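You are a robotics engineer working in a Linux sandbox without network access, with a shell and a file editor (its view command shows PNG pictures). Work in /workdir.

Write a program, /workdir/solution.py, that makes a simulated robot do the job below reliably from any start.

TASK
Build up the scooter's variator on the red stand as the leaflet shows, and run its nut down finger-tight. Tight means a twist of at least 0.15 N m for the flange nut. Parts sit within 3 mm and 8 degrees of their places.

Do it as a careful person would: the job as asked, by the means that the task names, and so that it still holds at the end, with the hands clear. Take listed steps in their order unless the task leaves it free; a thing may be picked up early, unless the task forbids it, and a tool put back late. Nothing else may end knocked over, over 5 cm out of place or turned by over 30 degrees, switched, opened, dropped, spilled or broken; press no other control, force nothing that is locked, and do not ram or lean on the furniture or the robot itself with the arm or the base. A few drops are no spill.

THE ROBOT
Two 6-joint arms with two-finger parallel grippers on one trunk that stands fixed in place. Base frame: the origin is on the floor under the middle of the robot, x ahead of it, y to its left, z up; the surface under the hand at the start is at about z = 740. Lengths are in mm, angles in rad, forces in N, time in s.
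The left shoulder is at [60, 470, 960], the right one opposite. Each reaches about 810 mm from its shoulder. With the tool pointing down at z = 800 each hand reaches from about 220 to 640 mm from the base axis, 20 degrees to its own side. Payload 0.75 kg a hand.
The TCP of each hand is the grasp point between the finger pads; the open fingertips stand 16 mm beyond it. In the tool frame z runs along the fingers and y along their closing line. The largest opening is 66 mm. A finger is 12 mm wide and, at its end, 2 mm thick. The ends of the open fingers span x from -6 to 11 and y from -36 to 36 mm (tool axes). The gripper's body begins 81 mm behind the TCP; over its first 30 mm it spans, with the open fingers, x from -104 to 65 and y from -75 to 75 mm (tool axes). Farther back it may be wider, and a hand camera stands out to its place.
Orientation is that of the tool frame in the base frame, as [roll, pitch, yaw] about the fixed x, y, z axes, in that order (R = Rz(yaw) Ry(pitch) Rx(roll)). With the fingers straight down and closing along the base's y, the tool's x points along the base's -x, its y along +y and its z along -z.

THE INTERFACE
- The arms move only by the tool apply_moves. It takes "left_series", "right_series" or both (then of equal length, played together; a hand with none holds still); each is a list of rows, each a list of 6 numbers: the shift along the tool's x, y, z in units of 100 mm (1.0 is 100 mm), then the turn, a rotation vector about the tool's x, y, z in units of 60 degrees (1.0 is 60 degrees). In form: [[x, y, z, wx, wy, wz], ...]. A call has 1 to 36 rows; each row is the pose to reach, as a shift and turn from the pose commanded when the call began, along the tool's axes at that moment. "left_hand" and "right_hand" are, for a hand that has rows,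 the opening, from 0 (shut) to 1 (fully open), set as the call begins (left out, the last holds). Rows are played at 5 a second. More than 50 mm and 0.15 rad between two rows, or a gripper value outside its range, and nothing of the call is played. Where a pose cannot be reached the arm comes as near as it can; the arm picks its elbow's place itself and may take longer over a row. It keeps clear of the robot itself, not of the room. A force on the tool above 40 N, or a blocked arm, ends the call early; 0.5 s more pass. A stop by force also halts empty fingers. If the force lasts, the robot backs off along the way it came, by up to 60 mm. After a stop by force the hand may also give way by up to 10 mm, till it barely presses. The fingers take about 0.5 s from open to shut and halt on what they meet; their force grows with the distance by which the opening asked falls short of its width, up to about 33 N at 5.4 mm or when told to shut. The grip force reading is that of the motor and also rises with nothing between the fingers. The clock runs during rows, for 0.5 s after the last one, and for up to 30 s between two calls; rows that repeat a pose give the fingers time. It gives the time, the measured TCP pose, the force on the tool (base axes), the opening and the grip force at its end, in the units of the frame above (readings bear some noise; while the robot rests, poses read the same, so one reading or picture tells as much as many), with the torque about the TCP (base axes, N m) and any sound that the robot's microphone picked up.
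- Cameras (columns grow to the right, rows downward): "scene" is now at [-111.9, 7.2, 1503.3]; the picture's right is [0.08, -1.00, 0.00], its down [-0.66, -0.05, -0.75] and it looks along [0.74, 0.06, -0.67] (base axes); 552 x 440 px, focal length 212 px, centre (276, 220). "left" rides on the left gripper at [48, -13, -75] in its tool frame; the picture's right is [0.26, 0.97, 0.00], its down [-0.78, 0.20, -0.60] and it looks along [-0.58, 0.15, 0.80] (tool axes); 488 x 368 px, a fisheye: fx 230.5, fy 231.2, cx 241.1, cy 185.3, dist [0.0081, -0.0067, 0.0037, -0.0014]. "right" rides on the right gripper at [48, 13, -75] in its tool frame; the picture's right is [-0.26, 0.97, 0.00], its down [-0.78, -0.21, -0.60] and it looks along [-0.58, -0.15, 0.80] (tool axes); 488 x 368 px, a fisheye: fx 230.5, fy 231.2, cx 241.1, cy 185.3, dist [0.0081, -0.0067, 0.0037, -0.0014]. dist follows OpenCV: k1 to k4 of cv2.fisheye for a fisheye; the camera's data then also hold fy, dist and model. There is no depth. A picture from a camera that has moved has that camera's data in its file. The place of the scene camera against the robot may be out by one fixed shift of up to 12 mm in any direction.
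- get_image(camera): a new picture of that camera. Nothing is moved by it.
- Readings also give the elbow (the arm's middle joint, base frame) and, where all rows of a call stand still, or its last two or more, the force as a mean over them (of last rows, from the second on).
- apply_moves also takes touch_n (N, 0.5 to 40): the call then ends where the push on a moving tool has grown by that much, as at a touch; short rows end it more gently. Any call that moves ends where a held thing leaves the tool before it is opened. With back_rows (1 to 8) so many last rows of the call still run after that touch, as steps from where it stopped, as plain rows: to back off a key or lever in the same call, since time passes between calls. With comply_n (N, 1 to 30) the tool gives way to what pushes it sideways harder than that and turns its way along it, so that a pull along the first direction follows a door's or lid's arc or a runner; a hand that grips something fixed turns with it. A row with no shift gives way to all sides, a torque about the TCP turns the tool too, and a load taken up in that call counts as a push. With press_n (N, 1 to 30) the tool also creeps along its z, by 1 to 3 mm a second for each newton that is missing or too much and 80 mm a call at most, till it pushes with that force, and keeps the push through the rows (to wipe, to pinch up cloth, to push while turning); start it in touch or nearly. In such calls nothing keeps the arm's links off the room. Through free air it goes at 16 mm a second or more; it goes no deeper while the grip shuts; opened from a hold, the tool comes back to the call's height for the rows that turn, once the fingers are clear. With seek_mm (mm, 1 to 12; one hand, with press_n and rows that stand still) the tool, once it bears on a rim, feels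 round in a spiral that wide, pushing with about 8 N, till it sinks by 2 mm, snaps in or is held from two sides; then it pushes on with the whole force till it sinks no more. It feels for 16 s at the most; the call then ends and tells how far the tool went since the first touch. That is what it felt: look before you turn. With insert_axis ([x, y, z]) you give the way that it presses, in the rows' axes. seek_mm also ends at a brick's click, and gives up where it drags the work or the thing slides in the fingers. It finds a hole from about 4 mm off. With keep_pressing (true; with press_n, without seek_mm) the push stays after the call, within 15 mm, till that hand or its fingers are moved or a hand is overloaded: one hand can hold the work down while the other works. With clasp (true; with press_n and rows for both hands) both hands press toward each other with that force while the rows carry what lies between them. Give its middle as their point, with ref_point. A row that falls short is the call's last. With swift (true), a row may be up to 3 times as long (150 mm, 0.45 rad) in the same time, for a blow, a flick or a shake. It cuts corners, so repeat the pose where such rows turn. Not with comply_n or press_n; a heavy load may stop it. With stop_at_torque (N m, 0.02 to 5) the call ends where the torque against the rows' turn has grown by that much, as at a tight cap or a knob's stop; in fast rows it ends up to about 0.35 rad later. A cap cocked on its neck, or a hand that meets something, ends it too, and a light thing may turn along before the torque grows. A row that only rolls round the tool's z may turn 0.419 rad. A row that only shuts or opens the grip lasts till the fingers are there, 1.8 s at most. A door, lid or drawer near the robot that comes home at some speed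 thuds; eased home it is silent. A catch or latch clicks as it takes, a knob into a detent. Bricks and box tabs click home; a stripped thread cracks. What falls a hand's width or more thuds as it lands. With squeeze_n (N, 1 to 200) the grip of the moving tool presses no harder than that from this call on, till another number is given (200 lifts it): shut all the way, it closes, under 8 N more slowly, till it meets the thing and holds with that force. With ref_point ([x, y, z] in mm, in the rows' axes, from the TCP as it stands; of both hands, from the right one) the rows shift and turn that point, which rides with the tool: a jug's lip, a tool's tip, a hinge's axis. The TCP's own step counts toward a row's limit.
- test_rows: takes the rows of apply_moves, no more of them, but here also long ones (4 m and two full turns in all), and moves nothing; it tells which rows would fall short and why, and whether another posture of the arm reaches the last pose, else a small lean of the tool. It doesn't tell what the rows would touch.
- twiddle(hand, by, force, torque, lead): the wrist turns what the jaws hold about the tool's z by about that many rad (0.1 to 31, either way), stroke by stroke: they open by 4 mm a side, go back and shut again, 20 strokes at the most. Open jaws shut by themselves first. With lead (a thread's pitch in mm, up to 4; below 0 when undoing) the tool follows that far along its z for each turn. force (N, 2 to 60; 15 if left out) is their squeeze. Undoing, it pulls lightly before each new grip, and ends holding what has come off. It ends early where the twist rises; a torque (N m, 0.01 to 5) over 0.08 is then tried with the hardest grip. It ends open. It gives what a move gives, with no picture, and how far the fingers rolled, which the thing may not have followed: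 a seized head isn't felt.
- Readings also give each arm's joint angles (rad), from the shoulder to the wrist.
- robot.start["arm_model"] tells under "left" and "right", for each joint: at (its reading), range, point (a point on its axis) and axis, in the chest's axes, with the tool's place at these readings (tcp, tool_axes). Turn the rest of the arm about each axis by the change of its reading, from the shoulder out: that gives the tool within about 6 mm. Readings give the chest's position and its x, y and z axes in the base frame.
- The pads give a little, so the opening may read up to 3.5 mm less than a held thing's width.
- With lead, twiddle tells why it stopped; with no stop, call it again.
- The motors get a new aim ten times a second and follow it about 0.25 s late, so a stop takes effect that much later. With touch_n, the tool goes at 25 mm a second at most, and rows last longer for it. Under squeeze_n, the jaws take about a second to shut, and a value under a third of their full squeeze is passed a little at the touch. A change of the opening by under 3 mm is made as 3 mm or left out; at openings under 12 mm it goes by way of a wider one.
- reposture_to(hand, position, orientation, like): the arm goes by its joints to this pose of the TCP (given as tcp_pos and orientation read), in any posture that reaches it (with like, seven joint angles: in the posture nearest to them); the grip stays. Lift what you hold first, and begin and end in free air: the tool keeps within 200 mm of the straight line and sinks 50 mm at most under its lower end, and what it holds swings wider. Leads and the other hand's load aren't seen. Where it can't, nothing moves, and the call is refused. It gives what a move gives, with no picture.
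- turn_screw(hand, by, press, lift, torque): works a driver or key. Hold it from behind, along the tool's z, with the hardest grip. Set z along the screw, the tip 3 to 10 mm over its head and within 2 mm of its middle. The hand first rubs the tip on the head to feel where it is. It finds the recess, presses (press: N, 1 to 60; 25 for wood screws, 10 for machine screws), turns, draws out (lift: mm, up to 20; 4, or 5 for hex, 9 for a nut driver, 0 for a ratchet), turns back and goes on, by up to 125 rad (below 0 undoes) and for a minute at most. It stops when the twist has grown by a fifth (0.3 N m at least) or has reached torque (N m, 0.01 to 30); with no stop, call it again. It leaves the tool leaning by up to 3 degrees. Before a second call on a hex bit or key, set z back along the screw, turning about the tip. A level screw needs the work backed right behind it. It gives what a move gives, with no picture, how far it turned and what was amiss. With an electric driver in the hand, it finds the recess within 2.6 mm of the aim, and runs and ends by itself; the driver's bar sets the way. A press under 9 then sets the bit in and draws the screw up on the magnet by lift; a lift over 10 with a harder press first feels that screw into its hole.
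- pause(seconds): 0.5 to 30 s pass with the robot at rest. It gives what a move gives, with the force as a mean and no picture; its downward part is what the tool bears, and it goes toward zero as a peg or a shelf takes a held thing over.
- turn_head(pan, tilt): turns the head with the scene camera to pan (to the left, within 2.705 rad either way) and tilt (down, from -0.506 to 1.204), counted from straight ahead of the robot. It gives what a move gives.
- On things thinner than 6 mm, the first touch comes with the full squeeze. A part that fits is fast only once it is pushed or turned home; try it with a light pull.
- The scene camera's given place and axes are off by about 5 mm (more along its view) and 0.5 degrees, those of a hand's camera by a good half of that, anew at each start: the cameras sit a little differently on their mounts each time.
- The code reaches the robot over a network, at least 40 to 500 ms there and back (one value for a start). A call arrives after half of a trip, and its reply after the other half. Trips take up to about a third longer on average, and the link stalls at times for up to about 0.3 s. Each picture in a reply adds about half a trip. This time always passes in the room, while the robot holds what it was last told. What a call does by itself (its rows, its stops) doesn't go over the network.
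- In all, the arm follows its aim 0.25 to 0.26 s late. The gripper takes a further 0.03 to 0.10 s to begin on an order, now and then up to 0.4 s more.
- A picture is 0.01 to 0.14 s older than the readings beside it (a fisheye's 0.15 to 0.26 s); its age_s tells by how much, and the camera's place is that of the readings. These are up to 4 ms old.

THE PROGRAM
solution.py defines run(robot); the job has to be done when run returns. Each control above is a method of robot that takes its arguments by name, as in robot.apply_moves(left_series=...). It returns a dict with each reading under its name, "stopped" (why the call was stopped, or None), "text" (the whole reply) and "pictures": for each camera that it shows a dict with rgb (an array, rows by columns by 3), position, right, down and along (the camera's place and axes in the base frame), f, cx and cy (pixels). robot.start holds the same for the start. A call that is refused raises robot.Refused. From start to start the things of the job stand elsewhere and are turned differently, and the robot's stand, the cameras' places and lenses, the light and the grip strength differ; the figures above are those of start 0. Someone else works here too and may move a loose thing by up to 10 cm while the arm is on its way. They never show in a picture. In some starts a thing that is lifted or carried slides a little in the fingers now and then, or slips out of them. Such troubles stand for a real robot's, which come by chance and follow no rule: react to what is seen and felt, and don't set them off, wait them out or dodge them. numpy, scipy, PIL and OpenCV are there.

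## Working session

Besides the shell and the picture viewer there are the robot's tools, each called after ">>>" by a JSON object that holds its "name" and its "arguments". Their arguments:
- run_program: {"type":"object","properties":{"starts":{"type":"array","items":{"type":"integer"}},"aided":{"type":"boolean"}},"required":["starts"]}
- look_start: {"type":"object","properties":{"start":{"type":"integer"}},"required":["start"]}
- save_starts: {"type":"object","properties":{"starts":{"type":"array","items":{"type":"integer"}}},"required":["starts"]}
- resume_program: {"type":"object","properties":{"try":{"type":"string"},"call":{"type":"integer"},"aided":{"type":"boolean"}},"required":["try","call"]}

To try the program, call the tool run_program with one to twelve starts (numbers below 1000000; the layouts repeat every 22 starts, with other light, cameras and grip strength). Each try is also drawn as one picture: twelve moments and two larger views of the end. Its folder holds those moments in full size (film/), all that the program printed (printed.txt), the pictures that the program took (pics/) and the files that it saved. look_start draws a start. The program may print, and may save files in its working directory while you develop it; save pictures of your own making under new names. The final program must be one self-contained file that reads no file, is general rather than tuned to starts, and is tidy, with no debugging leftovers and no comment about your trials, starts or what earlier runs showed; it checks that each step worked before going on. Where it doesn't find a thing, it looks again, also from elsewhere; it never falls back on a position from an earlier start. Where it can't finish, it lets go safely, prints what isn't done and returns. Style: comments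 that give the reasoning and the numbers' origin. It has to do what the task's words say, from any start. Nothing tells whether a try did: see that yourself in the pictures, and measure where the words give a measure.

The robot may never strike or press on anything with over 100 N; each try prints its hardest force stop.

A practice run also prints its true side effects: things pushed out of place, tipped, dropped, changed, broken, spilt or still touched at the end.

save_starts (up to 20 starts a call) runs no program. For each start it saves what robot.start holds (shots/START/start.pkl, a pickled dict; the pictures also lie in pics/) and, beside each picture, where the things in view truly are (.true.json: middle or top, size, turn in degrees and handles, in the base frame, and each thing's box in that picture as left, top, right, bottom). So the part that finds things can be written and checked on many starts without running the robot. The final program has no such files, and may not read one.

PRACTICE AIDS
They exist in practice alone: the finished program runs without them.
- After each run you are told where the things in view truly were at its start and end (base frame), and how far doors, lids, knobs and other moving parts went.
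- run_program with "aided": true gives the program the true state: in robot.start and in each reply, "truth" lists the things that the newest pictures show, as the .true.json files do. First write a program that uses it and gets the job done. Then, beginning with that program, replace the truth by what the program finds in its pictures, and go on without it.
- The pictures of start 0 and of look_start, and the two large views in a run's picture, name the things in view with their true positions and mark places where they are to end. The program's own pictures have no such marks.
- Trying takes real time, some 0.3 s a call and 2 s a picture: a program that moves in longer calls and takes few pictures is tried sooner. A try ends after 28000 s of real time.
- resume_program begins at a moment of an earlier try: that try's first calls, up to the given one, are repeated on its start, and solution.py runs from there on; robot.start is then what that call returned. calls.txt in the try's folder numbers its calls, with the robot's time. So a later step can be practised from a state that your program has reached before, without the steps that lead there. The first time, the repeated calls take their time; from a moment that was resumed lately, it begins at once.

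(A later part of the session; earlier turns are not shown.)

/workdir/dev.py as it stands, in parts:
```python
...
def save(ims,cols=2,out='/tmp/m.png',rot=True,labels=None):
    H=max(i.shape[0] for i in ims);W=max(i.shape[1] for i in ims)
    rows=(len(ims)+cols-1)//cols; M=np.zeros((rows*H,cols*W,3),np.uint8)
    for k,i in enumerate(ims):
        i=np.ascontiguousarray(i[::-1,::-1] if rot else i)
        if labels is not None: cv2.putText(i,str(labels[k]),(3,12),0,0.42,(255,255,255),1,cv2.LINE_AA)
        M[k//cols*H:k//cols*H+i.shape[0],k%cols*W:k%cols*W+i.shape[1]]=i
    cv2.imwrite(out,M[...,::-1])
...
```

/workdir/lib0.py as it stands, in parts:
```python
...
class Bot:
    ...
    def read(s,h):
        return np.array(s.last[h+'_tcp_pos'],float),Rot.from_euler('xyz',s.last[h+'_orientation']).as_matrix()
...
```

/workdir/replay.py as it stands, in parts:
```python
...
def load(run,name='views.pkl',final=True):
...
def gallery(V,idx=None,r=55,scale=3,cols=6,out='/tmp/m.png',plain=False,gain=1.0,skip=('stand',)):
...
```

>>> {"name": "run_program", "arguments": {"starts": [142,148,151,152,153]}}

```text
start 142: the program ran to its end; ended at 1383 s after 578 calls; force stops 0; side effects: none; picture: runs/032_start142/film.png
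truly, at the start (base frame, mm): variator pulley middle [491.0, 7.0, 781.0], turned -8.0 degrees; steel boss middle [474.0, 221.0, 768.0], turned -17.0 degrees; ramp plate middle [464.0, -177.0, 761.0], turned 149.0 degrees; roller weight middle [473.0, 109.0, 759.0], turned -63.0 degrees; roller weight middle [561.0, -255.0, 759.0], turned -90.0 degrees; roller weight middle [504.0, 274.0, 759.0], turned 77.0 degrees; roller weight middle [637.0, -109.0, 747.0], turned 23.0 degrees; roller weight middle [647.0, 263.0, 759.0], turned 135.0 degrees; roller weight middle [659.0, -276.0, 750.0], turned 89.0 degrees; slide piece middle [525.0, 181.0, 758.0], turned -76.0 degrees; slide piece middle [432.0, 289.0, 758.0], turned 110.0 degrees; slide piece middle [577.0, 340.0, 746.0], turned 35.0 degrees; flange nut middle [447.0, -320.0, 755.0], turned 20.0 degrees; parts board middle [540.0, 215.0, 748.0], turned -90.0 degrees; parts board middle [540.0, -235.0, 748.0], turned -90.0 degrees; duster middle [509.0, 457.0, 759.0], its own corners [[434.0, 515.0, 769.0], [487.0, 462.0, 741.0], [467.0, 399.0, 741.0], [581.0, 530.0, 741.0]], 28% lying open
truly, at the end (base frame, mm): variator pulley middle [333.0, 15.0, 781.0], turned -20.0 degrees; ramp plate middle [333.0, 15.0, 799.0], turned -141.0 degrees; slide piece middle [295.0, -17.0, 797.0], turned -140.0 degrees; slide piece middle [325.0, 63.0, 797.0], turned 99.0 degrees; slide piece middle [380.0, -2.0, 797.0], turned -20.0 degrees; flange nut middle [333.0, 15.0, 812.0], turned 25.0 degrees; duster middle [509.0, 457.0, 759.0], its own corners [[434.0, 515.0, 769.0], [487.0, 462.0, 741.0], [467.0, 399.0, 741.0], [581.0, 530.0, 741.0]], 28% lying open; parts board middle [540.0, -235.0, 748.0], turned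 -90.0 degrees; parts board middle [540.0, 215.0, 748.0], turned -90.0 degrees
]')]
plan nut cost 1 ('right', 19, 'lean 1', 31, True, '')
  pre-grasp 143 0.67 (-0.2 -0.1 0.2 | -0.8 0.1 -1.2)
  at grasp (-0.4 0.4 -0.5 | 0.1 -0.2 -0.1)
  hold 144 w 17.9 0.71 0.75 103 (-1.6 -0.2 0.8 | 0.1 -0.8 -0.1)
  hold 145 w 17.9 0.76 0.82 103 (0.0 0.1 -0.1 | 0.2 -0.5 -0.3)
  stand in 145 right 0.89 251 (-0.3 0.5 0.9 | 0.1 0.0 -0.4)
  feel (0, 0) over (-0.2 0.7 20.4 | 0.0 -0.0 0.1) then (0.7 0.3 9.7 | -0.1 0.1 -0.1) top 17.5 [-1.9, -4.8, 1.4]
  stand in 146 right 0.93 254 (-0.9 0.6 1.4 | 0.3 -0.0 0.1)
  nut 0.71 [-0.1 0.2 80.3 | z 0.01 0.01 1.00 yaw 95.6]
  stroke q5 2.87 w 17.9 [0.11, -0.17, 0.07] False
  stand in 147 right 0.91 246 (-0.8 0.1 1.3 | 0.3 -0.0 -0.1)
  nut 0.68 [-0.1 0.0 79.1 | z 0.01 0.01 1.00 yaw 94.2]
  stroke q5 2.86 w 17.9 [-0.36, 0.1, 0.07] False
  stand in 148 right 0.92 242 (-0.6 -0.5 1.3 | 0.3 -0.1 -0.1)
  nut 0.73 [-0.1 0.0 78.0 | z 0.01 0.02 1.00 yaw 95.6]
  stroke q5 2.87 w 17.9 [-0.09, 0.19, 0.02] False
  stand in 149 right 0.91 239 (-0.6 -0.7 1.3 | 0.4 -0.1 0.0)
  nut 0.73 [-0.1 0.3 77.2 | z 0.01 0.02 1.00 yaw 94.5]
  stroke q5 2.88 w 17.9 [0.17, -0.11, 0.07] False
  stand in 150 right 0.92 238 (-1.1 -3.9 1.5 | 0.4 -0.1 -1.1)
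  nut 0.73 [-0.0 0.2 76.2 | z 0.01 0.02 1.00 yaw 94.9]
  stroke q5 2.87 w 17.9 [-0.01, -0.05, 0.07] False
  stand in 151 right 0.92 236 (-0.5 -2.6 1.1 | 0.2 0.0 -0.4)
  nut 0.68 [-0.0 0.2 75.3 | z 0.00 0.01 1.00 yaw 95.9]
  stroke q5 2.87 w 17.9 [-0.29, 0.16, 0.0] False
  stand in 152 right 0.95 237 (-0.7 -2.1 1.2 | 0.3 -0.1 -0.4)
  nut 0.69 [0.0 0.4 74.0 | z 0.01 0.01 1.00 yaw 95.7]
right arm stopped: stopped in row 14 (right hand): the torque grew by the amount asked; the commanded pose is now the measured one
  stroke q5 1.63 w 17.9 [-0.24, 0.22, -0.17] True
  stand in 153 right 0.70 217 (0.1 -1.3 -0.9 | 0.5 0.3 -0.2)
  nut 0.68 [-0.8 -0.2 76.1 | z -0.02 0.00 1.00 yaw 167.6]
right arm stopped: stopped in row 6 (right hand): the torque grew by the amount asked; the commanded pose is now the measured one
  stroke q5 -2.50 w 18.2 [-0.17, -0.04, 0.0] True
  stand in 154 right 0.91 226 (-0.3 -1.7 1.1 | 0.1 0.1 0.1)
  nut 0.59 [0.4 0.3 73.7 | z -0.00 -0.01 1.00 yaw 44.5]
right arm stopped: stopped in row 4 (right hand): the torque grew by the amount asked; the commanded pose is now the measured one
  stroke q5 -2.49 w 18.2 [-0.2, 0.0, -0.02] True
  stand in 155 right 0.76 214 (-0.9 -1.1 0.4 | 0.4 0.5 -0.2)
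  nut 0.46 [0.6 0.1 74.7 | z 0.00 -0.00 1.00 yaw 44.2]
the variator is built and its nut is tight

start 148: the program ran to its end; ended at 2346 s after 1047 calls; force stops 0; side effects: none; picture: runs/032_start148/film.png
truly, at the start (base frame, mm): variator pulley middle [505.0, -2.0, 781.0], turned 166.0 degrees; steel boss middle [636.0, 283.0, 768.0], turned -47.0 degrees; ramp plate middle [426.0, -202.0, 755.0], turned 117.0 degrees; roller weight middle [584.0, 157.0, 759.0], turned 59.0 degrees; roller weight middle [639.0, -342.0, 759.0], turned -174.0 degrees; roller weight middle [494.0, 286.0, 759.0], turned -142.0 degrees; roller weight middle [546.0, -339.0, 759.0], turned 175.0 degrees; roller weight middle [485.0, 163.0, 759.0], turned -96.0 degrees; roller weight middle [647.0, -294.0, 759.0], turned 109.0 degrees; slide piece middle [552.0, 218.0, 758.0], turned 136.0 degrees; slide piece middle [436.0, 107.0, 758.0], turned 148.0 degrees; slide piece middle [512.0, 222.0, 758.0], turned -14.0 degrees; flange nut middle [538.0, -262.0, 755.0], turned -27.0 degrees; parts board middle [540.0, -235.0, 748.0], turned -90.0 degrees; duster middle [509.0, 457.0, 759.0], its own corners [[434.0, 516.0, 769.0], [487.0, 462.0, 741.0], [467.0, 399.0, 741.0], [581.0, 531.0, 741.0]], 28% lying open
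truly, at the end (base frame, mm): variator pulley middle [331.0, 21.0, 781.0], turned 149.0 degrees; steel boss middle [331.0, 21.0, 773.0], turned -93.0 degrees; ramp plate middle [426.0, -202.0, 755.0], turned 117.0 degrees; roller weight middle [331.0, 271.0, 750.0], turned 100.0 degrees; roller weight middle [347.0, -9.0, 781.0], turned -61.0 degrees; roller weight middle [297.0, 22.0, 781.0], turned 179.0 degrees; roller weight middle [314.0, -8.0, 781.0], turned -120.0 degrees; roller weight middle [315.0, 50.0, 781.0], turned -61.0 degrees; roller weight middle [317.0, -299.0, 750.0], turned -179.0 degrees; slide piece middle [552.0, 218.0, 758.0], turned 136.0 degrees; slide piece middle [436.0, 107.0, 758.0], turned 148.0 degrees; slide piece middle [512.0, 222.0, 758.0], turned -14.0 degrees; flange nut middle [538.0, -262.0, 755.0], turned -27.0 degrees; duster middle [509.0, 457.0, 759.0], its own corners [[434.0, 516.0, 769.0], [487.0, 462.0, 741.0], [467.0, 399.0, 741.0], [581.0, 531.0, 741.0]], 28% lying open; parts board middle [540.0, -235.0, 748.0], turned -90.0 degrees; parts board middle [540.0, 215.0, 748.0], turned -90.0 degrees
 -2.1  1.1 -1.5 -2.  -0.1 -0.3  4.7  0.6 -2.8  1.  -0.9] rms 0.68 27
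[('plate', [427.0, -203.0, 755.0]), ('green', [439.0, 109.0, 757.0]), ('green', [555.0, 213.0, 757.0]), ('green', [518.0, 223.0, 757.0]), ('nut', [539.0, -264.0, 757.0]), ('yellow', [338.0, 269.0, 748.0]), ('yellow', [319.0, -295.0, 748.0]), ('yellow', [552.0, 216.0, 757.0])]
no roller is in sight
  stand in 358 left 0.81 623 (-0.0 -0.0 0.0 | -0.0 -0.0 -0.0)
calibrated [-1.3  0.1 -0.1  2.8 -1.8 -2.1  1.1 -1.6 -2.  -0.1 -0.3  4.7  0.6 -2.8  1.  -0.9] rms 0.67 28
[('plate', [427.0, -203.0, 755.0]), ('green', [439.0, 109.0, 757.0]), ('green', [555.0, 213.0, 757.0]), ('green', [518.0, 223.0, 757.0]), ('nut', [539.0, -264.0, 757.0]), ('yellow', [338.0, 267.0, 748.0]), ('yellow', [319.0, -295.0, 748.0])]
no roller is in sight
  stand in 377 left 0.79 646 (-0.0 -0.0 0.0 | -0.0 0.0 -0.0)
calibrated [-1.3  0.1 -0.1  2.8 -1.8 -2.1  1.1 -1.6 -2.  -0.1 -0.3  4.7  0.6 -2.8  1.  -0.9] rms 0.66 29
[('plate', [427.0, -203.0, 755.0]), ('green', [439.0, 109.0, 757.0]), ('green', [555.0, 213.0, 757.0]), ('green', [518.0, 223.0, 757.0]), ('nut', [539.0, -264.0, 757.0]), ('yellow', [320.0, -294.0, 748.0]), ('yellow', [338.0, 266.0, 748.0])]
no roller is in sight
  stand in 396 left 0.80 638 (-0.0 0.0 0.0 | 0.0 -0.0 0.0)
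calibrated [-1.3  0.1 -0.1  2.8 -1.8 -2.1  1.1 -1.6 -2.  -0.1 -0.3  4.7  0.6 -2.8  1.  -0.9] rms 0.65 30
[('plate', [427.0, -203.0, 755.0]), ('green', [439.0, 109.0, 757.0]), ('green', [555.0, 213.0, 757.0]), ('green', [518.0, 223.0, 757.0]), ('nut', [539.0, -264.0, 757.0]), ('yellow', [339.0, 267.0, 748.0]), ('yellow', [320.0, -290.0, 748.0])]
Traceback (most recent call last):
  File "solution.py", line 2547, in run
    fitter.assemble()
    ~~~~~~~~~~~~~~~^^
  File "solution.py", line 2524, in assemble
    self.take_a_step()
    ~~~~~~~~~~~~~~~~^^
  File "solution.py", line 2511, in take_a_step
    self.build_in(kind)
    ~~~~~~~~~~~~~^^^^^^
  File "solution.py", line 2400, in build_in
    arm, grasp = self.fetch(kind)
                 ~~~~~~~~~~^^^^^^
  File "solution.py", line 2058, in fetch
    if not self.examine(part) or part.kind != kind:
           ~~~~~~~~~~~~^^^^^^
  File "solution.py", line 1892, in examine
    self.mind_the_time()
    ~~~~~~~~~~~~~~~~~~^^
  File "solution.py", line 1714, in mind_the_time
    raise TimeoutError("too much has gone wrong")
TimeoutError: too much has gone wrong
stopping: too much has gone wrong
not done: roller, plate, slide, nut, tightening the nut

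start 151: the program ran to its end; ended at 1055 s after 477 calls; force stops 0; side effects: none; picture: runs/032_start151/film.png
truly, at the start (base frame, mm): variator pulley middle [475.0, -76.0, 781.0], turned 176.0 degrees; steel boss middle [536.0, 66.0, 768.0], turned 14.0 degrees; ramp plate middle [467.0, -217.0, 762.0], turned 176.0 degrees; roller weight middle [434.0, 80.0, 759.0], turned -89.0 degrees; roller weight middle [503.0, -371.0, 759.0], turned -112.0 degrees; roller weight middle [627.0, 192.0, 759.0], turned 16.0 degrees; roller weight middle [682.0, -346.0, 747.0], turned -70.0 degrees; roller weight middle [640.0, 264.0, 759.0], turned -116.0 degrees; roller weight middle [694.0, -431.0, 750.0], turned -154.0 degrees; slide piece middle [587.0, 256.0, 758.0], turned -147.0 degrees; slide piece middle [553.0, 272.0, 758.0], turned -23.0 degrees; slide piece middle [573.0, 208.0, 758.0], turned -90.0 degrees; flange nut middle [542.0, -350.0, 755.0], turned -177.0 degrees; parts board middle [540.0, 165.0, 748.0], turned -90.0 degrees; parts board middle [540.0, -285.0, 748.0], turned -90.0 degrees; duster middle [509.0, 407.0, 759.0], its own corners [[434.0, 466.0, 769.0], [487.0, 412.0, 741.0], [467.0, 349.0, 741.0], [581.0, 481.0, 741.0]], 28% lying open
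truly, at the end (base frame, mm): variator pulley middle [339.0, 6.0, 781.0], turned -176.0 degrees; ramp plate middle [338.0, 6.0, 799.0], turned -176.0 degrees; slide piece middle [366.0, -35.0, 797.0], turned -56.0 degrees; slide piece middle [361.0, 51.0, 797.0], turned 64.0 degrees; slide piece middle [289.0, 3.0, 797.0], turned -176.0 degrees; duster middle [509.0, 407.0, 759.0], its own corners [[434.0, 466.0, 769.0], [487.0, 412.0, 741.0], [467.0, 349.0, 741.0], [581.0, 481.0, 741.0]], 28% lying open; parts board middle [540.0, -285.0, 748.0], turned -90.0 degrees; parts board middle [540.0, 165.0, 748.0], turned -90.0 degrees
.2 -0.6)
  seat slide 0.72 0.83 198 [-24.7 43.6 57.8 | z 0.00 0.00 1.00 yaw 119.9] (0.1 -0.4 0.5 | 0.1 0.2 -0.1)
  examine 111 [('nut', '0.75', '[546.1 -346.6 756.3 | z -0.02 0.00 1.00 yaw 5.3]'), ('roller', '0.40', '[542.5 -347.5 758.4 | z -0.97 -0.23 0.01 yaw 29.3]')]
plan nut cost 1 ('right', 19, 'lean 1', 31, True, '')
  pre-grasp 112 0.80 (-0.1 0.1 -0.2 | -0.3 -0.0 -2.1)
  at grasp (-0.5 0.0 0.8 | -0.2 -0.2 0.2)
  hold 113 w 18.0 0.66 0.70 107 (0.2 -0.1 1.2 | -0.1 0.1 -0.4)
  hold 114 w 18.0 0.67 0.83 116 (0.6 0.2 -1.1 | 0.0 0.3 -0.2)
  stand in 114 right 0.90 219 (-0.5 -1.3 0.2 | 0.2 0.1 0.1)
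  feel (0, 0) over (0.3 0.2 21.5 | -0.2 -0.1 -0.2) then (1.0 -0.4 10.0 | 0.1 0.0 -0.1) top 17.5 [2.5, 3.6, 10.6]
  stand in 115 right 0.94 236 (0.2 -0.3 0.5 | 0.2 0.1 0.2)
  nut 0.68 [-0.1 -0.3 80.1 | z -0.01 0.00 1.00 yaw -109.4]
  stroke q5 2.87 w 18.0 [-0.28, 0.16, 0.02] False
  stand in 116 right 0.96 238 (0.2 -0.5 0.5 | 0.1 0.2 0.1)
  nut 0.74 [-0.1 -0.3 79.3 | z -0.02 -0.01 1.00 yaw -109.0]
  stroke q5 2.87 w 18.0 [-0.15, 0.07, 0.05] False
  stand in 117 right 0.94 231 (-0.1 -0.8 0.4 | 0.1 0.2 0.1)
  nut 0.77 [-0.1 -0.3 78.1 | z -0.01 -0.01 1.00 yaw -109.9]
  stroke q5 2.87 w 18.0 [-0.34, 0.09, 0.02] False
  stand in 118 right 0.94 232 (-0.1 -0.9 0.4 | 0.1 0.2 0.1)
  nut 0.78 [0.1 -0.0 76.8 | z -0.01 -0.02 1.00 yaw -110.3]
  stroke q5 2.87 w 18.0 [0.15, -0.12, 0.02] False
  stand in 119 right 0.96 229 (-0.3 -2.4 0.6 | 0.2 0.2 -0.3)
  nut 0.71 [-0.2 -0.4 76.1 | z -0.01 -0.00 1.00 yaw -109.1]
  stroke q5 2.87 w 18.0 [-0.25, 0.13, 0.06] False
  stand in 120 right 0.76 225 (0.5 -1.1 -1.6 | 0.5 -0.2 0.0)
  nut 0.72 [-0.1 -0.4 77.0 | z -0.02 -0.00 1.00 yaw -109.6]
  stroke q5 2.87 w 18.0 [-0.25, 0.15, 0.08] False
  stand in 121 right 0.74 233 (0.2 -1.3 -1.6 | 0.5 -0.1 -0.1)
  nut 0.66 [-0.2 -0.4 76.2 | z -0.01 -0.01 1.00 yaw -108.4]
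right arm stopped: stopped in row 10 (right hand): the torque grew by the amount asked; the commanded pose is now the measured one
  stroke q5 1.23 w 18.3 [-0.16, 0.02, -0.03] True
  stand in 122 right 0.87 237 (-1.3 -2.8 0.3 | -0.0 0.2 -0.3)
  nut 0.73 [0.5 -0.1 73.6 | z 0.01 -0.00 1.00 yaw -14.0]
right arm stopped: stopped in row 3 (right hand): the torque grew by the amount asked; the commanded pose is now the measured one
  stroke q5 -1.91 w 18.3 [-0.19, 0.0, -0.01] True
  stand in 123 right 0.86 216 (-0.3 -2.7 0.5 | 0.3 0.1 0.5)
  nut 0.44 [-0.3 -0.1 73.3 | z -0.00 0.01 1.00 yaw 165.3]
the variator is built and its nut is tight

start 152: the program ran to its end; ended at 1044 s after 445 calls; force stops 0; side effects: none; picture: runs/032_start152/film.png
truly, at the start (base frame, mm): variator pulley middle [586.0, 15.0, 781.0], turned -99.0 degrees; steel boss middle [578.0, 119.0, 768.0], turned 49.0 degrees; ramp plate middle [543.0, -192.0, 763.0], turned -44.0 degrees; roller weight middle [610.0, 298.0, 759.0], turned -154.0 degrees; roller weight middle [643.0, -120.0, 759.0], turned -178.0 degrees; roller weight middle [558.0, 313.0, 759.0], turned -47.0 degrees; roller weight middle [580.0, -295.0, 759.0], turned 29.0 degrees; roller weight middle [546.0, 272.0, 759.0], turned 23.0 degrees; roller weight middle [685.0, -182.0, 759.0], turned 18.0 degrees; slide piece middle [469.0, 166.0, 750.0], turned -165.0 degrees; slide piece middle [619.0, 226.0, 758.0], turned -170.0 degrees; slide piece middle [566.0, 202.0, 758.0], turned 129.0 degrees; flange nut middle [577.0, -335.0, 755.0], turned -159.0 degrees; parts board middle [590.0, 215.0, 748.0], turned -90.0 degrees; parts board middle [589.0, -223.0, 748.0], turned -81.0 degrees
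truly, at the end (base frame, mm): variator pulley middle [336.0, 7.0, 781.0], turned -102.0 degrees; ramp plate middle [336.0, 7.0, 799.0], turned 18.0 degrees; slide piece middle [299.0, 40.0, 797.0], turned 137.0 degrees; slide piece middle [326.0, -41.0, 797.0], turned -102.0 degrees; slide piece middle [383.0, 22.0, 797.0], turned 18.0 degrees; flange nut middle [336.0, 7.0, 812.0], turned -117.0 degrees; duster middle [559.0, 457.0, 759.0], its own corners [[484.0, 516.0, 769.0], [537.0, 462.0, 741.0], [517.0, 399.0, 741.0], [631.0, 531.0, 741.0]], 28% lying open; parts board middle [589.0, -223.0, 748.0], turned -81.0 degrees; parts board middle [590.0, 215.0, 748.0], turned -90.0 degrees
'0.63', '[577.1 -336.1 754.6 | z -0.02 -0.01 1.00 yaw 21.9]'), ('nut', '0.43', '[580.5 -335.4 750.3 | z -0.20 -0.10 0.97 yaw 23.3]')]
  examine 105 [('nut', '0.68', '[577.1 -335.8 755.2 | z -0.02 -0.03 1.00 yaw 22.0]'), ('nut', '0.47', '[577.4 -336.5 744.5 | z 0.05 -0.13 -0.99 yaw 9.7]')]
plan nut cost 2 ('right', 19, 'lean 2', 31, True, '')
  pre-grasp 106 0.69 (-0.2 -0.3 0.4 | -2.5 0.8 -1.1)
  at grasp (0.9 0.6 1.3 | -0.1 0.1 -0.0)
  hold 107 w 17.8 0.62 0.69 99 (-2.1 0.0 -0.1 | -0.1 -2.3 -0.3)
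  hold 108 w 17.8 0.77 0.82 102 (-0.1 -0.0 -0.3 | -0.0 -1.0 0.2)
  stand in 108 right 0.92 257 (0.6 -1.1 0.7 | -0.1 0.1 0.3)
  feel (0, 0) over (0.5 0.3 22.2 | 0.0 -0.0 0.2) then (1.1 0.0 10.4 | 0.3 -0.3 -0.1) top 17.5 [3.0, 5.0, 3.4]
  stand in 109 right 0.93 220 (0.1 -1.7 0.7 | 0.5 -0.0 0.2)
  nut 0.75 [-0.2 0.1 80.1 | z -0.01 0.01 1.00 yaw 175.9]
  stroke q5 2.87 w 17.8 [-0.29, 0.17, 0.05] False
  stand in 110 right 0.89 214 (-0.2 -1.9 0.8 | 0.4 0.0 0.0)
  nut 0.67 [-0.3 0.1 79.3 | z -0.01 0.01 1.00 yaw 175.3]
  stroke q5 2.87 w 17.8 [-0.36, 0.11, 0.09] False
  stand in 111 right 0.88 212 (-0.3 -2.4 0.7 | 0.0 0.2 -0.6)
  nut 0.67 [-0.2 0.1 78.6 | z -0.01 0.01 1.00 yaw 176.0]
  stroke q5 2.88 w 17.8 [-0.22, 0.21, 0.04] False
  stand in 112 right 0.89 216 (-0.3 -1.8 0.9 | 0.5 -0.0 0.2)
  nut 0.68 [-0.3 0.2 77.0 | z -0.01 0.01 1.00 yaw 175.1]
  stroke q5 2.87 w 17.8 [-0.12, 0.12, 0.05] False
  stand in 113 right 0.89 214 (-0.7 -2.7 0.3 | -0.1 0.3 -0.5)
  nut 0.66 [-0.1 0.2 76.5 | z -0.00 0.01 1.00 yaw 176.2]
  stroke q5 2.86 w 17.8 [-0.17, -0.05, 0.04] False
  stand in 114 right 0.90 213 (-0.3 -2.8 1.0 | 0.5 -0.0 -0.2)
  nut 0.69 [-0.3 0.1 74.9 | z -0.01 0.01 1.00 yaw 176.2]
  stroke q5 2.88 w 17.8 [0.04, -0.06, 0.05] False
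  stand in 115 right 0.88 204 (-0.7 -2.3 0.6 | 0.1 0.1 -0.5)
  nut 0.67 [-0.2 0.2 74.2 | z -0.01 0.01 1.00 yaw 175.6]
right arm stopped: stopped in row 7 (right hand): the torque grew by the amount asked; the commanded pose is now the measured one
  stroke q5 0.98 w 18.2 [-0.18, 0.21, -0.11] True
  stand in 116 right 0.88 244 (0.2 -2.2 1.1 | 0.2 0.3 0.2)
  nut 0.44 [0.1 -0.4 73.2 | z 0.01 -0.01 1.00 yaw -73.8]
right arm stopped: stopped in row 5 (right hand): the torque grew by the amount asked; the commanded pose is now the measured one
  stroke q5 -2.14 w 18.2 [0.1, -0.19, -0.02] True
  stand in 117 right 0.84 258 (-0.8 -1.6 1.0 | 0.3 -0.1 0.3)
  nut 0.37 [-0.1 0.7 73.4 | z 0.00 0.00 1.00 yaw 104.6]
the variator is built and its nut is tight

start 153: the program ran to its end; ended at 1289 s after 579 calls; force stops 0; side effects: none; picture: runs/032_start153/film.png
truly, at the start (base frame, mm): variator pulley middle [476.0, 44.0, 781.0], turned -179.0 degrees; steel boss middle [513.0, 193.0, 768.0], turned -61.0 degrees; ramp plate middle [484.0, -281.0, 755.0], turned -119.0 degrees; roller weight middle [445.0, 310.0, 759.0], turned -163.0 degrees; roller weight middle [547.0, -97.0, 759.0], turned 124.0 degrees; roller weight middle [482.0, 375.0, 759.0], turned -117.0 degrees; roller weight middle [597.0, -286.0, 759.0], turned -139.0 degrees; roller weight middle [564.0, 186.0, 759.0], turned -63.0 degrees; roller weight middle [459.0, -47.0, 747.0], turned -151.0 degrees; slide piece middle [484.0, 277.0, 758.0], turned 177.0 degrees; slide piece middle [621.0, 138.0, 750.0], turned 9.0 degrees; slide piece middle [528.0, 252.0, 758.0], turned 130.0 degrees; flange nut middle [639.0, -255.0, 755.0], turned -84.0 degrees; parts board middle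 [548.0, 278.0, 748.0], turned -92.0 degrees; parts board middle [540.0, -185.0, 748.0], turned -90.0 degrees; duster middle [509.0, 507.0, 759.0], its own corners [[434.0, 565.0, 769.0], [487.0, 512.0, 741.0], [467.0, 449.0, 741.0], [581.0, 580.0, 741.0]], 28% lying open
truly, at the end (base frame, mm): variator pulley middle [334.0, 11.0, 781.0], turned -176.0 degrees; ramp plate middle [334.0, 10.0, 799.0], turned -56.0 degrees; slide piece middle [356.0, 56.0, 797.0], turned 64.0 degrees; slide piece middle [362.0, -30.0, 797.0], turned -59.0 degrees; slide piece middle [284.0, 7.0, 797.0], turned -176.0 degrees; flange nut middle [334.0, 11.0, 812.0], turned -11.0 degrees; duster middle [509.0, 507.0, 759.0], its own corners [[434.0, 565.0, 769.0], [487.0, 512.0, 741.0], [467.0, 449.0, 741.0], [581.0, 580.0, 741.0]], 28% lying open; parts board middle [549.0, 278.0, 748.0], turned -92.0 degrees; parts board middle [540.0, -185.0, 748.0], turned -90.0 degrees
-3.0 | -0.1 -0.3 -0.1) [-6.1, -5.1, 10.5]
  laid [336.6 -268.5 747.0 | z -0.00 -0.00 1.00 yaw 80.0] foot 740.5 lean 10
  examine 143 [('nut', '0.76', '[337.8 -269.9 747.9 | z -0.02 0.01 1.00 yaw 79.2]'), ('nut', '0.41', '[335.2 -270.5 746.7 | z 0.01 0.02 -1.00 yaw 19.0]')]
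plan nut cost 1 ('right', 19, 'lean 1', 31, True, '')
  pre-grasp 144 0.73 (0.1 0.4 0.1 | -0.4 0.0 0.4)
  at grasp (0.9 0.2 -1.3 | 0.0 0.1 0.1)
  hold 145 w 18.0 0.67 0.72 104 (-0.7 -0.1 0.6 | -0.1 -0.7 -0.2)
  hold 146 w 18.0 0.69 0.74 104 (0.5 0.2 -1.0 | -0.1 0.2 0.0)
  stand in 146 right 0.90 217 (-0.4 -1.8 0.9 | -0.2 -0.0 0.2)
  feel (0, 0) over (0.6 -0.8 19.3 | -0.3 -0.1 -0.2) then (-1.1 1.1 9.3 | -0.0 0.3 0.0) top 17.5 [1.0, 4.9, 11.6]
  stand in 147 right 0.92 236 (0.1 -0.1 1.2 | 0.1 0.1 0.2)
  nut 0.74 [-0.0 -0.1 80.0 | z -0.01 -0.01 1.00 yaw -108.5]
  stroke q5 2.88 w 18.0 [-0.28, 0.39, -0.02] False
  stand in 148 right 0.92 239 (0.1 0.1 0.9 | 0.1 0.1 0.1)
  nut 0.69 [-0.1 -0.1 79.1 | z -0.02 -0.02 1.00 yaw -106.5]
  stroke q5 2.87 w 18.0 [-0.46, 0.37, -0.01] False
  stand in 149 right 0.90 244 (0.4 0.5 0.8 | 0.1 0.0 0.1)
  nut 0.74 [-0.1 -0.1 77.9 | z -0.02 -0.02 1.00 yaw -108.0]
  stroke q5 2.87 w 18.0 [0.23, 0.04, 0.0] False
  stand in 150 right 0.91 240 (0.1 -0.6 1.2 | 0.2 0.1 -0.2)
  nut 0.71 [-0.1 -0.2 77.0 | z -0.02 -0.01 1.00 yaw -106.9]
  stroke q5 2.87 w 18.0 [-0.12, 0.23, 0.03] False
  stand in 151 right 0.73 231 (0.5 -0.7 -0.5 | 0.4 -0.3 -0.1)
  nut 0.73 [-0.1 -0.3 77.8 | z -0.02 -0.01 1.00 yaw -106.5]
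  stroke q5 2.87 w 18.0 [-0.19, -0.02, 0.1] False
  stand in 152 right 0.95 229 (-0.7 -3.3 1.3 | 0.1 0.1 -0.2)
  nut 0.70 [-0.1 -0.1 74.8 | z -0.02 -0.01 1.00 yaw -104.1]
  stroke q5 2.87 w 18.0 [-0.26, 0.15, 0.05] False
  stand in 153 right 0.75 226 (-0.2 -1.7 -0.7 | 0.4 -0.2 -0.0)
  nut 0.63 [0.1 0.1 75.2 | z -0.02 -0.00 1.00 yaw -107.8]
right arm stopped: stopped in row 10 (right hand): the torque grew by the amount asked; the commanded pose is now the measured one
  stroke q5 1.30 w 18.1 [0.42, -0.14, -0.18] True
  stand in 154 right 0.83 234 (-1.5 -2.0 1.0 | -0.2 0.1 -0.2)
  nut 0.44 [0.4 -0.1 73.3 | z 0.02 0.00 1.00 yaw -12.9]
right arm stopped: stopped in row 6 (right hand): the torque grew by the amount asked; the commanded pose is now the measured one
  stroke q5 -1.85 w 18.1 [-0.38, 0.18, -0.03] True
  stand in 155 right 0.85 222 (0.6 -1.4 1.2 | 0.2 -0.1 0.0)
  nut 0.43 [-0.5 0.3 73.5 | z -0.01 -0.00 1.00 yaw 165.1]
the variator is built and its nut is tight
```

```bash
cd /workdir; python3 brief.py 032_start148 | cut -c1-190 | head -40; cat > t52.py <<'EOF'
exec(open('/workdir/replay.py').read())
arms,V=load('032_start148')
idx=[v.index for v in V if any(k=='roller' for k,_,_ in v.marks)]
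print(idx)
ims,lab=gallery(V,idx[:54],r=40,scale=2.5,cols=9,plain=False,out=None)
save(ims,9,labels=lab)
EOF
python3 t52.py
```

```text
===== 032_start148 227
29 goal [335.  18.] [335.  18.] blocking []
30 drag right [335.  18.] lean 25
114 feel (0, 1.6) over (-0.5 -0.2 10.0 | -0.1 0.2 -0.2) then (-0.4 -0.4 7.5 | -0.1 0.2 0.0) top 7.0 [-1.2, -1.8, 12.4]
117 feel (0, -1.6) over (-0.4 -0.2 12.1 | 0.0 0.2 0.3) then (0.6 -0.1 4.0 | 0.1 -0.1 -0.0) top 7.0 [2.4, 3.5, 3.2]
131 no roller is in sight
135 no roller is in sight
139 no roller is in sight
143 no roller is in sight
147 no roller is in sight
151 no roller is in sight
155 no roller is in sight
159 no roller is in sight
163 no roller is in sight
167 no roller is in sight
171 no roller is in sight
175 no roller is in sight
179 no roller is in sight
183 no roller is in sight
187 no roller is in sight
191 no roller is in sight
195 no roller is in sight
199 no roller is in sight
203 Traceback (most recent call last):
204 File "solution.py", line 2547, in run
205 fitter.assemble()
206 ~~~~~~~~~~~~~~~^^
207 File "solution.py", line 2524, in assemble
208 self.take_a_step()
209 ~~~~~~~~~~~~~~~~^^
210 File "solution.py", line 2511, in take_a_step
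211 self.build_in(kind)
212 ~~~~~~~~~~~~~^^^^^^
213 File "solution.py", line 2400, in build_in
214 arm, grasp = self.fetch(kind)
215 ~~~~~~~~~~^^^^^^
216 File "solution.py", line 2058, in fetch
217 if not self.examine(part) or part.kind != kind:
218 ~~~~~~~~~~~~^^^^^^
219 File "solution.py", line 1892, in examine
[27, 28, 29, 30, 31, 32, 33, 34, 35, 36, 37, 38, 40, 41, 42, 43, 44, 45, 46, 47, 48, 49, 50, 52, 53, 54, 55, 56, 57, 58, 59, 60, 61, 62, 63, 64, 65, 66]
```

View /tmp/m.png

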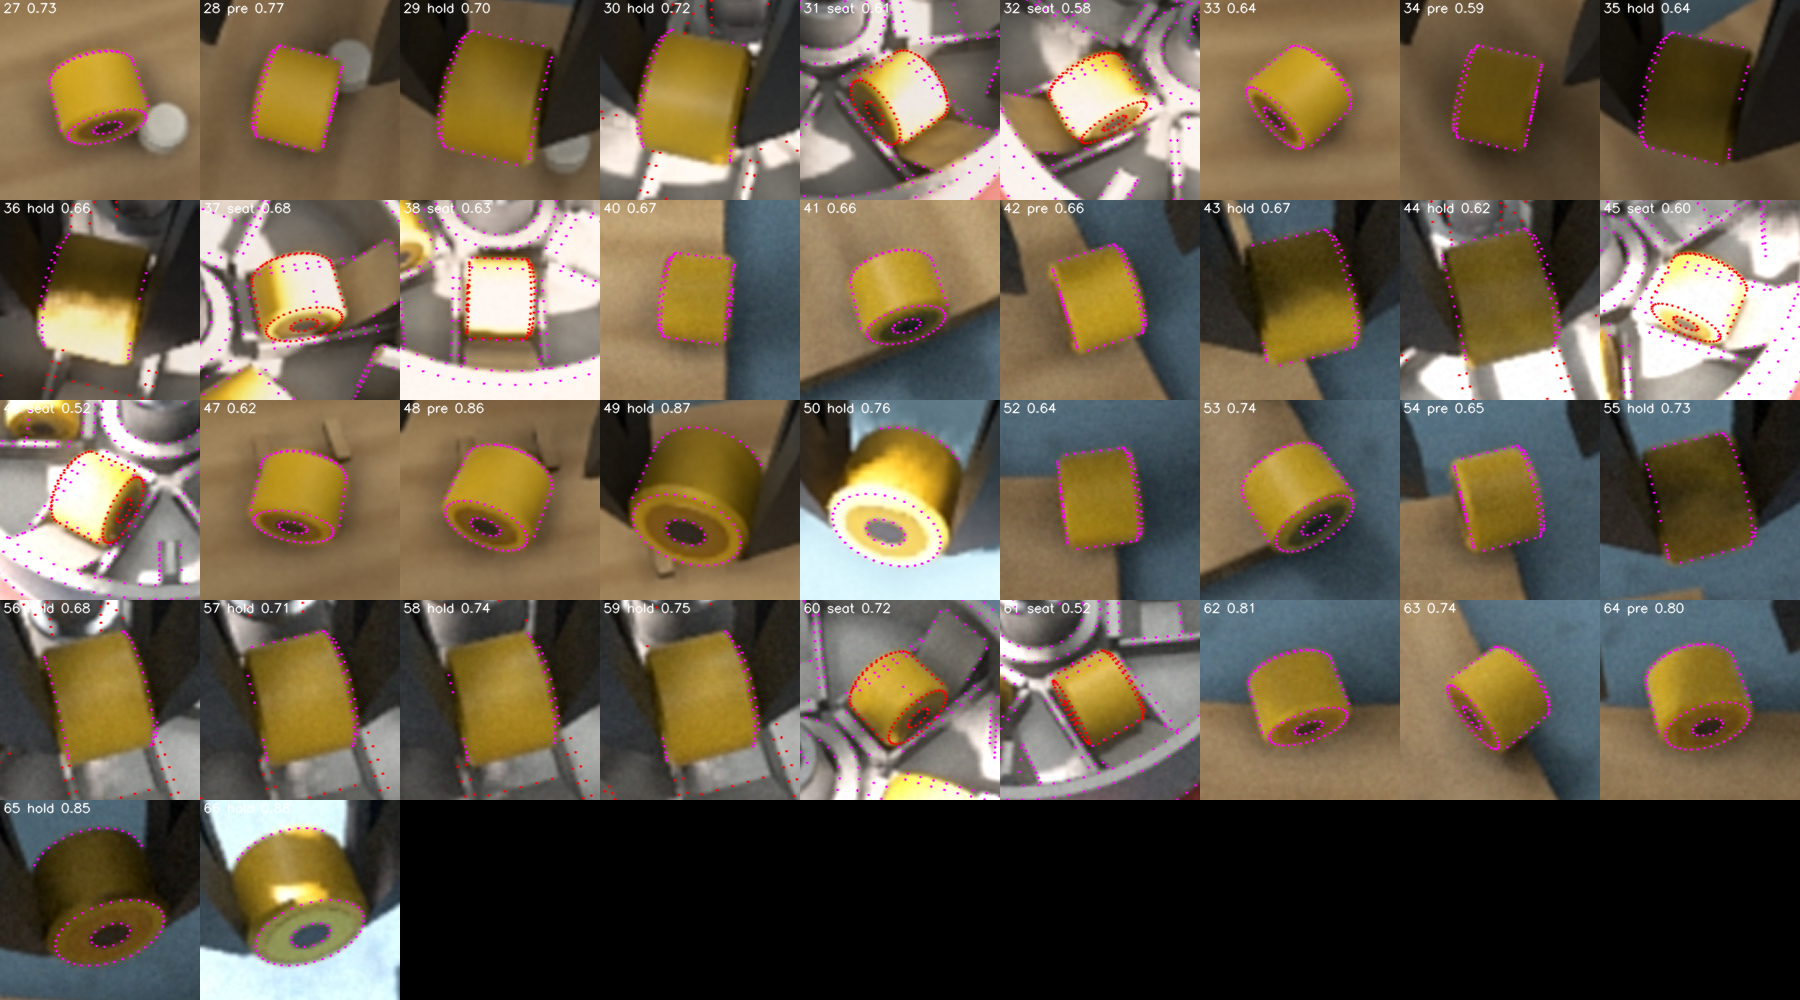

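```bash
cd /workdir && wc -l src/*.py && ls && ls runs 2>/dev/null | tail -20
```

```text
    88 src/a_base.py
   113 src/b_shape.py
   150 src/c_models.py
   192 src/d_view.py
   324 src/e_arm.py
    81 src/f_colour.py
   162 src/g_bench.py
   345 src/h_find.py
   238 src/i_grasp.py
   382 src/j_job.py
   482 src/k_steps.py
  2557 total
brief.py
build.py
crop.py
dev.py
devhook.py
edit.py
exp
lib0.py
mont.py
pics
replay.py
res.py
runs
shots
solution.py
src
src_v1
src_v2
src_v3
src_v4
src_v5
start0
t1.py
t10.py
t11.py
t12.py
t13.py
t14.py
t15.py
t16.py
t17.py
t18.py
t19.py
t2.py
t20.py
t21.py
t22.py
t23.py
t24.py
t25.py
t26.py
t27.py
t28.py
t29.py
t3.py
t30.py
t31.py
t32.py
t33.py
t34.py
t35.py
t36.py
t37.py
t38.py
t39.py
t4.py
t40.py
t41.py
t42.py
t43.py
t44.py
t45.py
t46.py
t47.py
t48.py
t49.py
t5.py
t50.py
t51.py
t52.py
t53.py
t54.py
t55.py
t56.py
t57.py
t6.py
t7.py
t7x.py
t8.py
t9.py
tab.py
vis0.py
027_start116
029_start119
029_start120
029_start121
029_start124
030_start119
030_start120
030_start121
030_start124
031_start141
031_start142
031_start143
031_start146
031_start148
031_start151
032_start142
032_start148
032_start151
032_start152
032_start153
```

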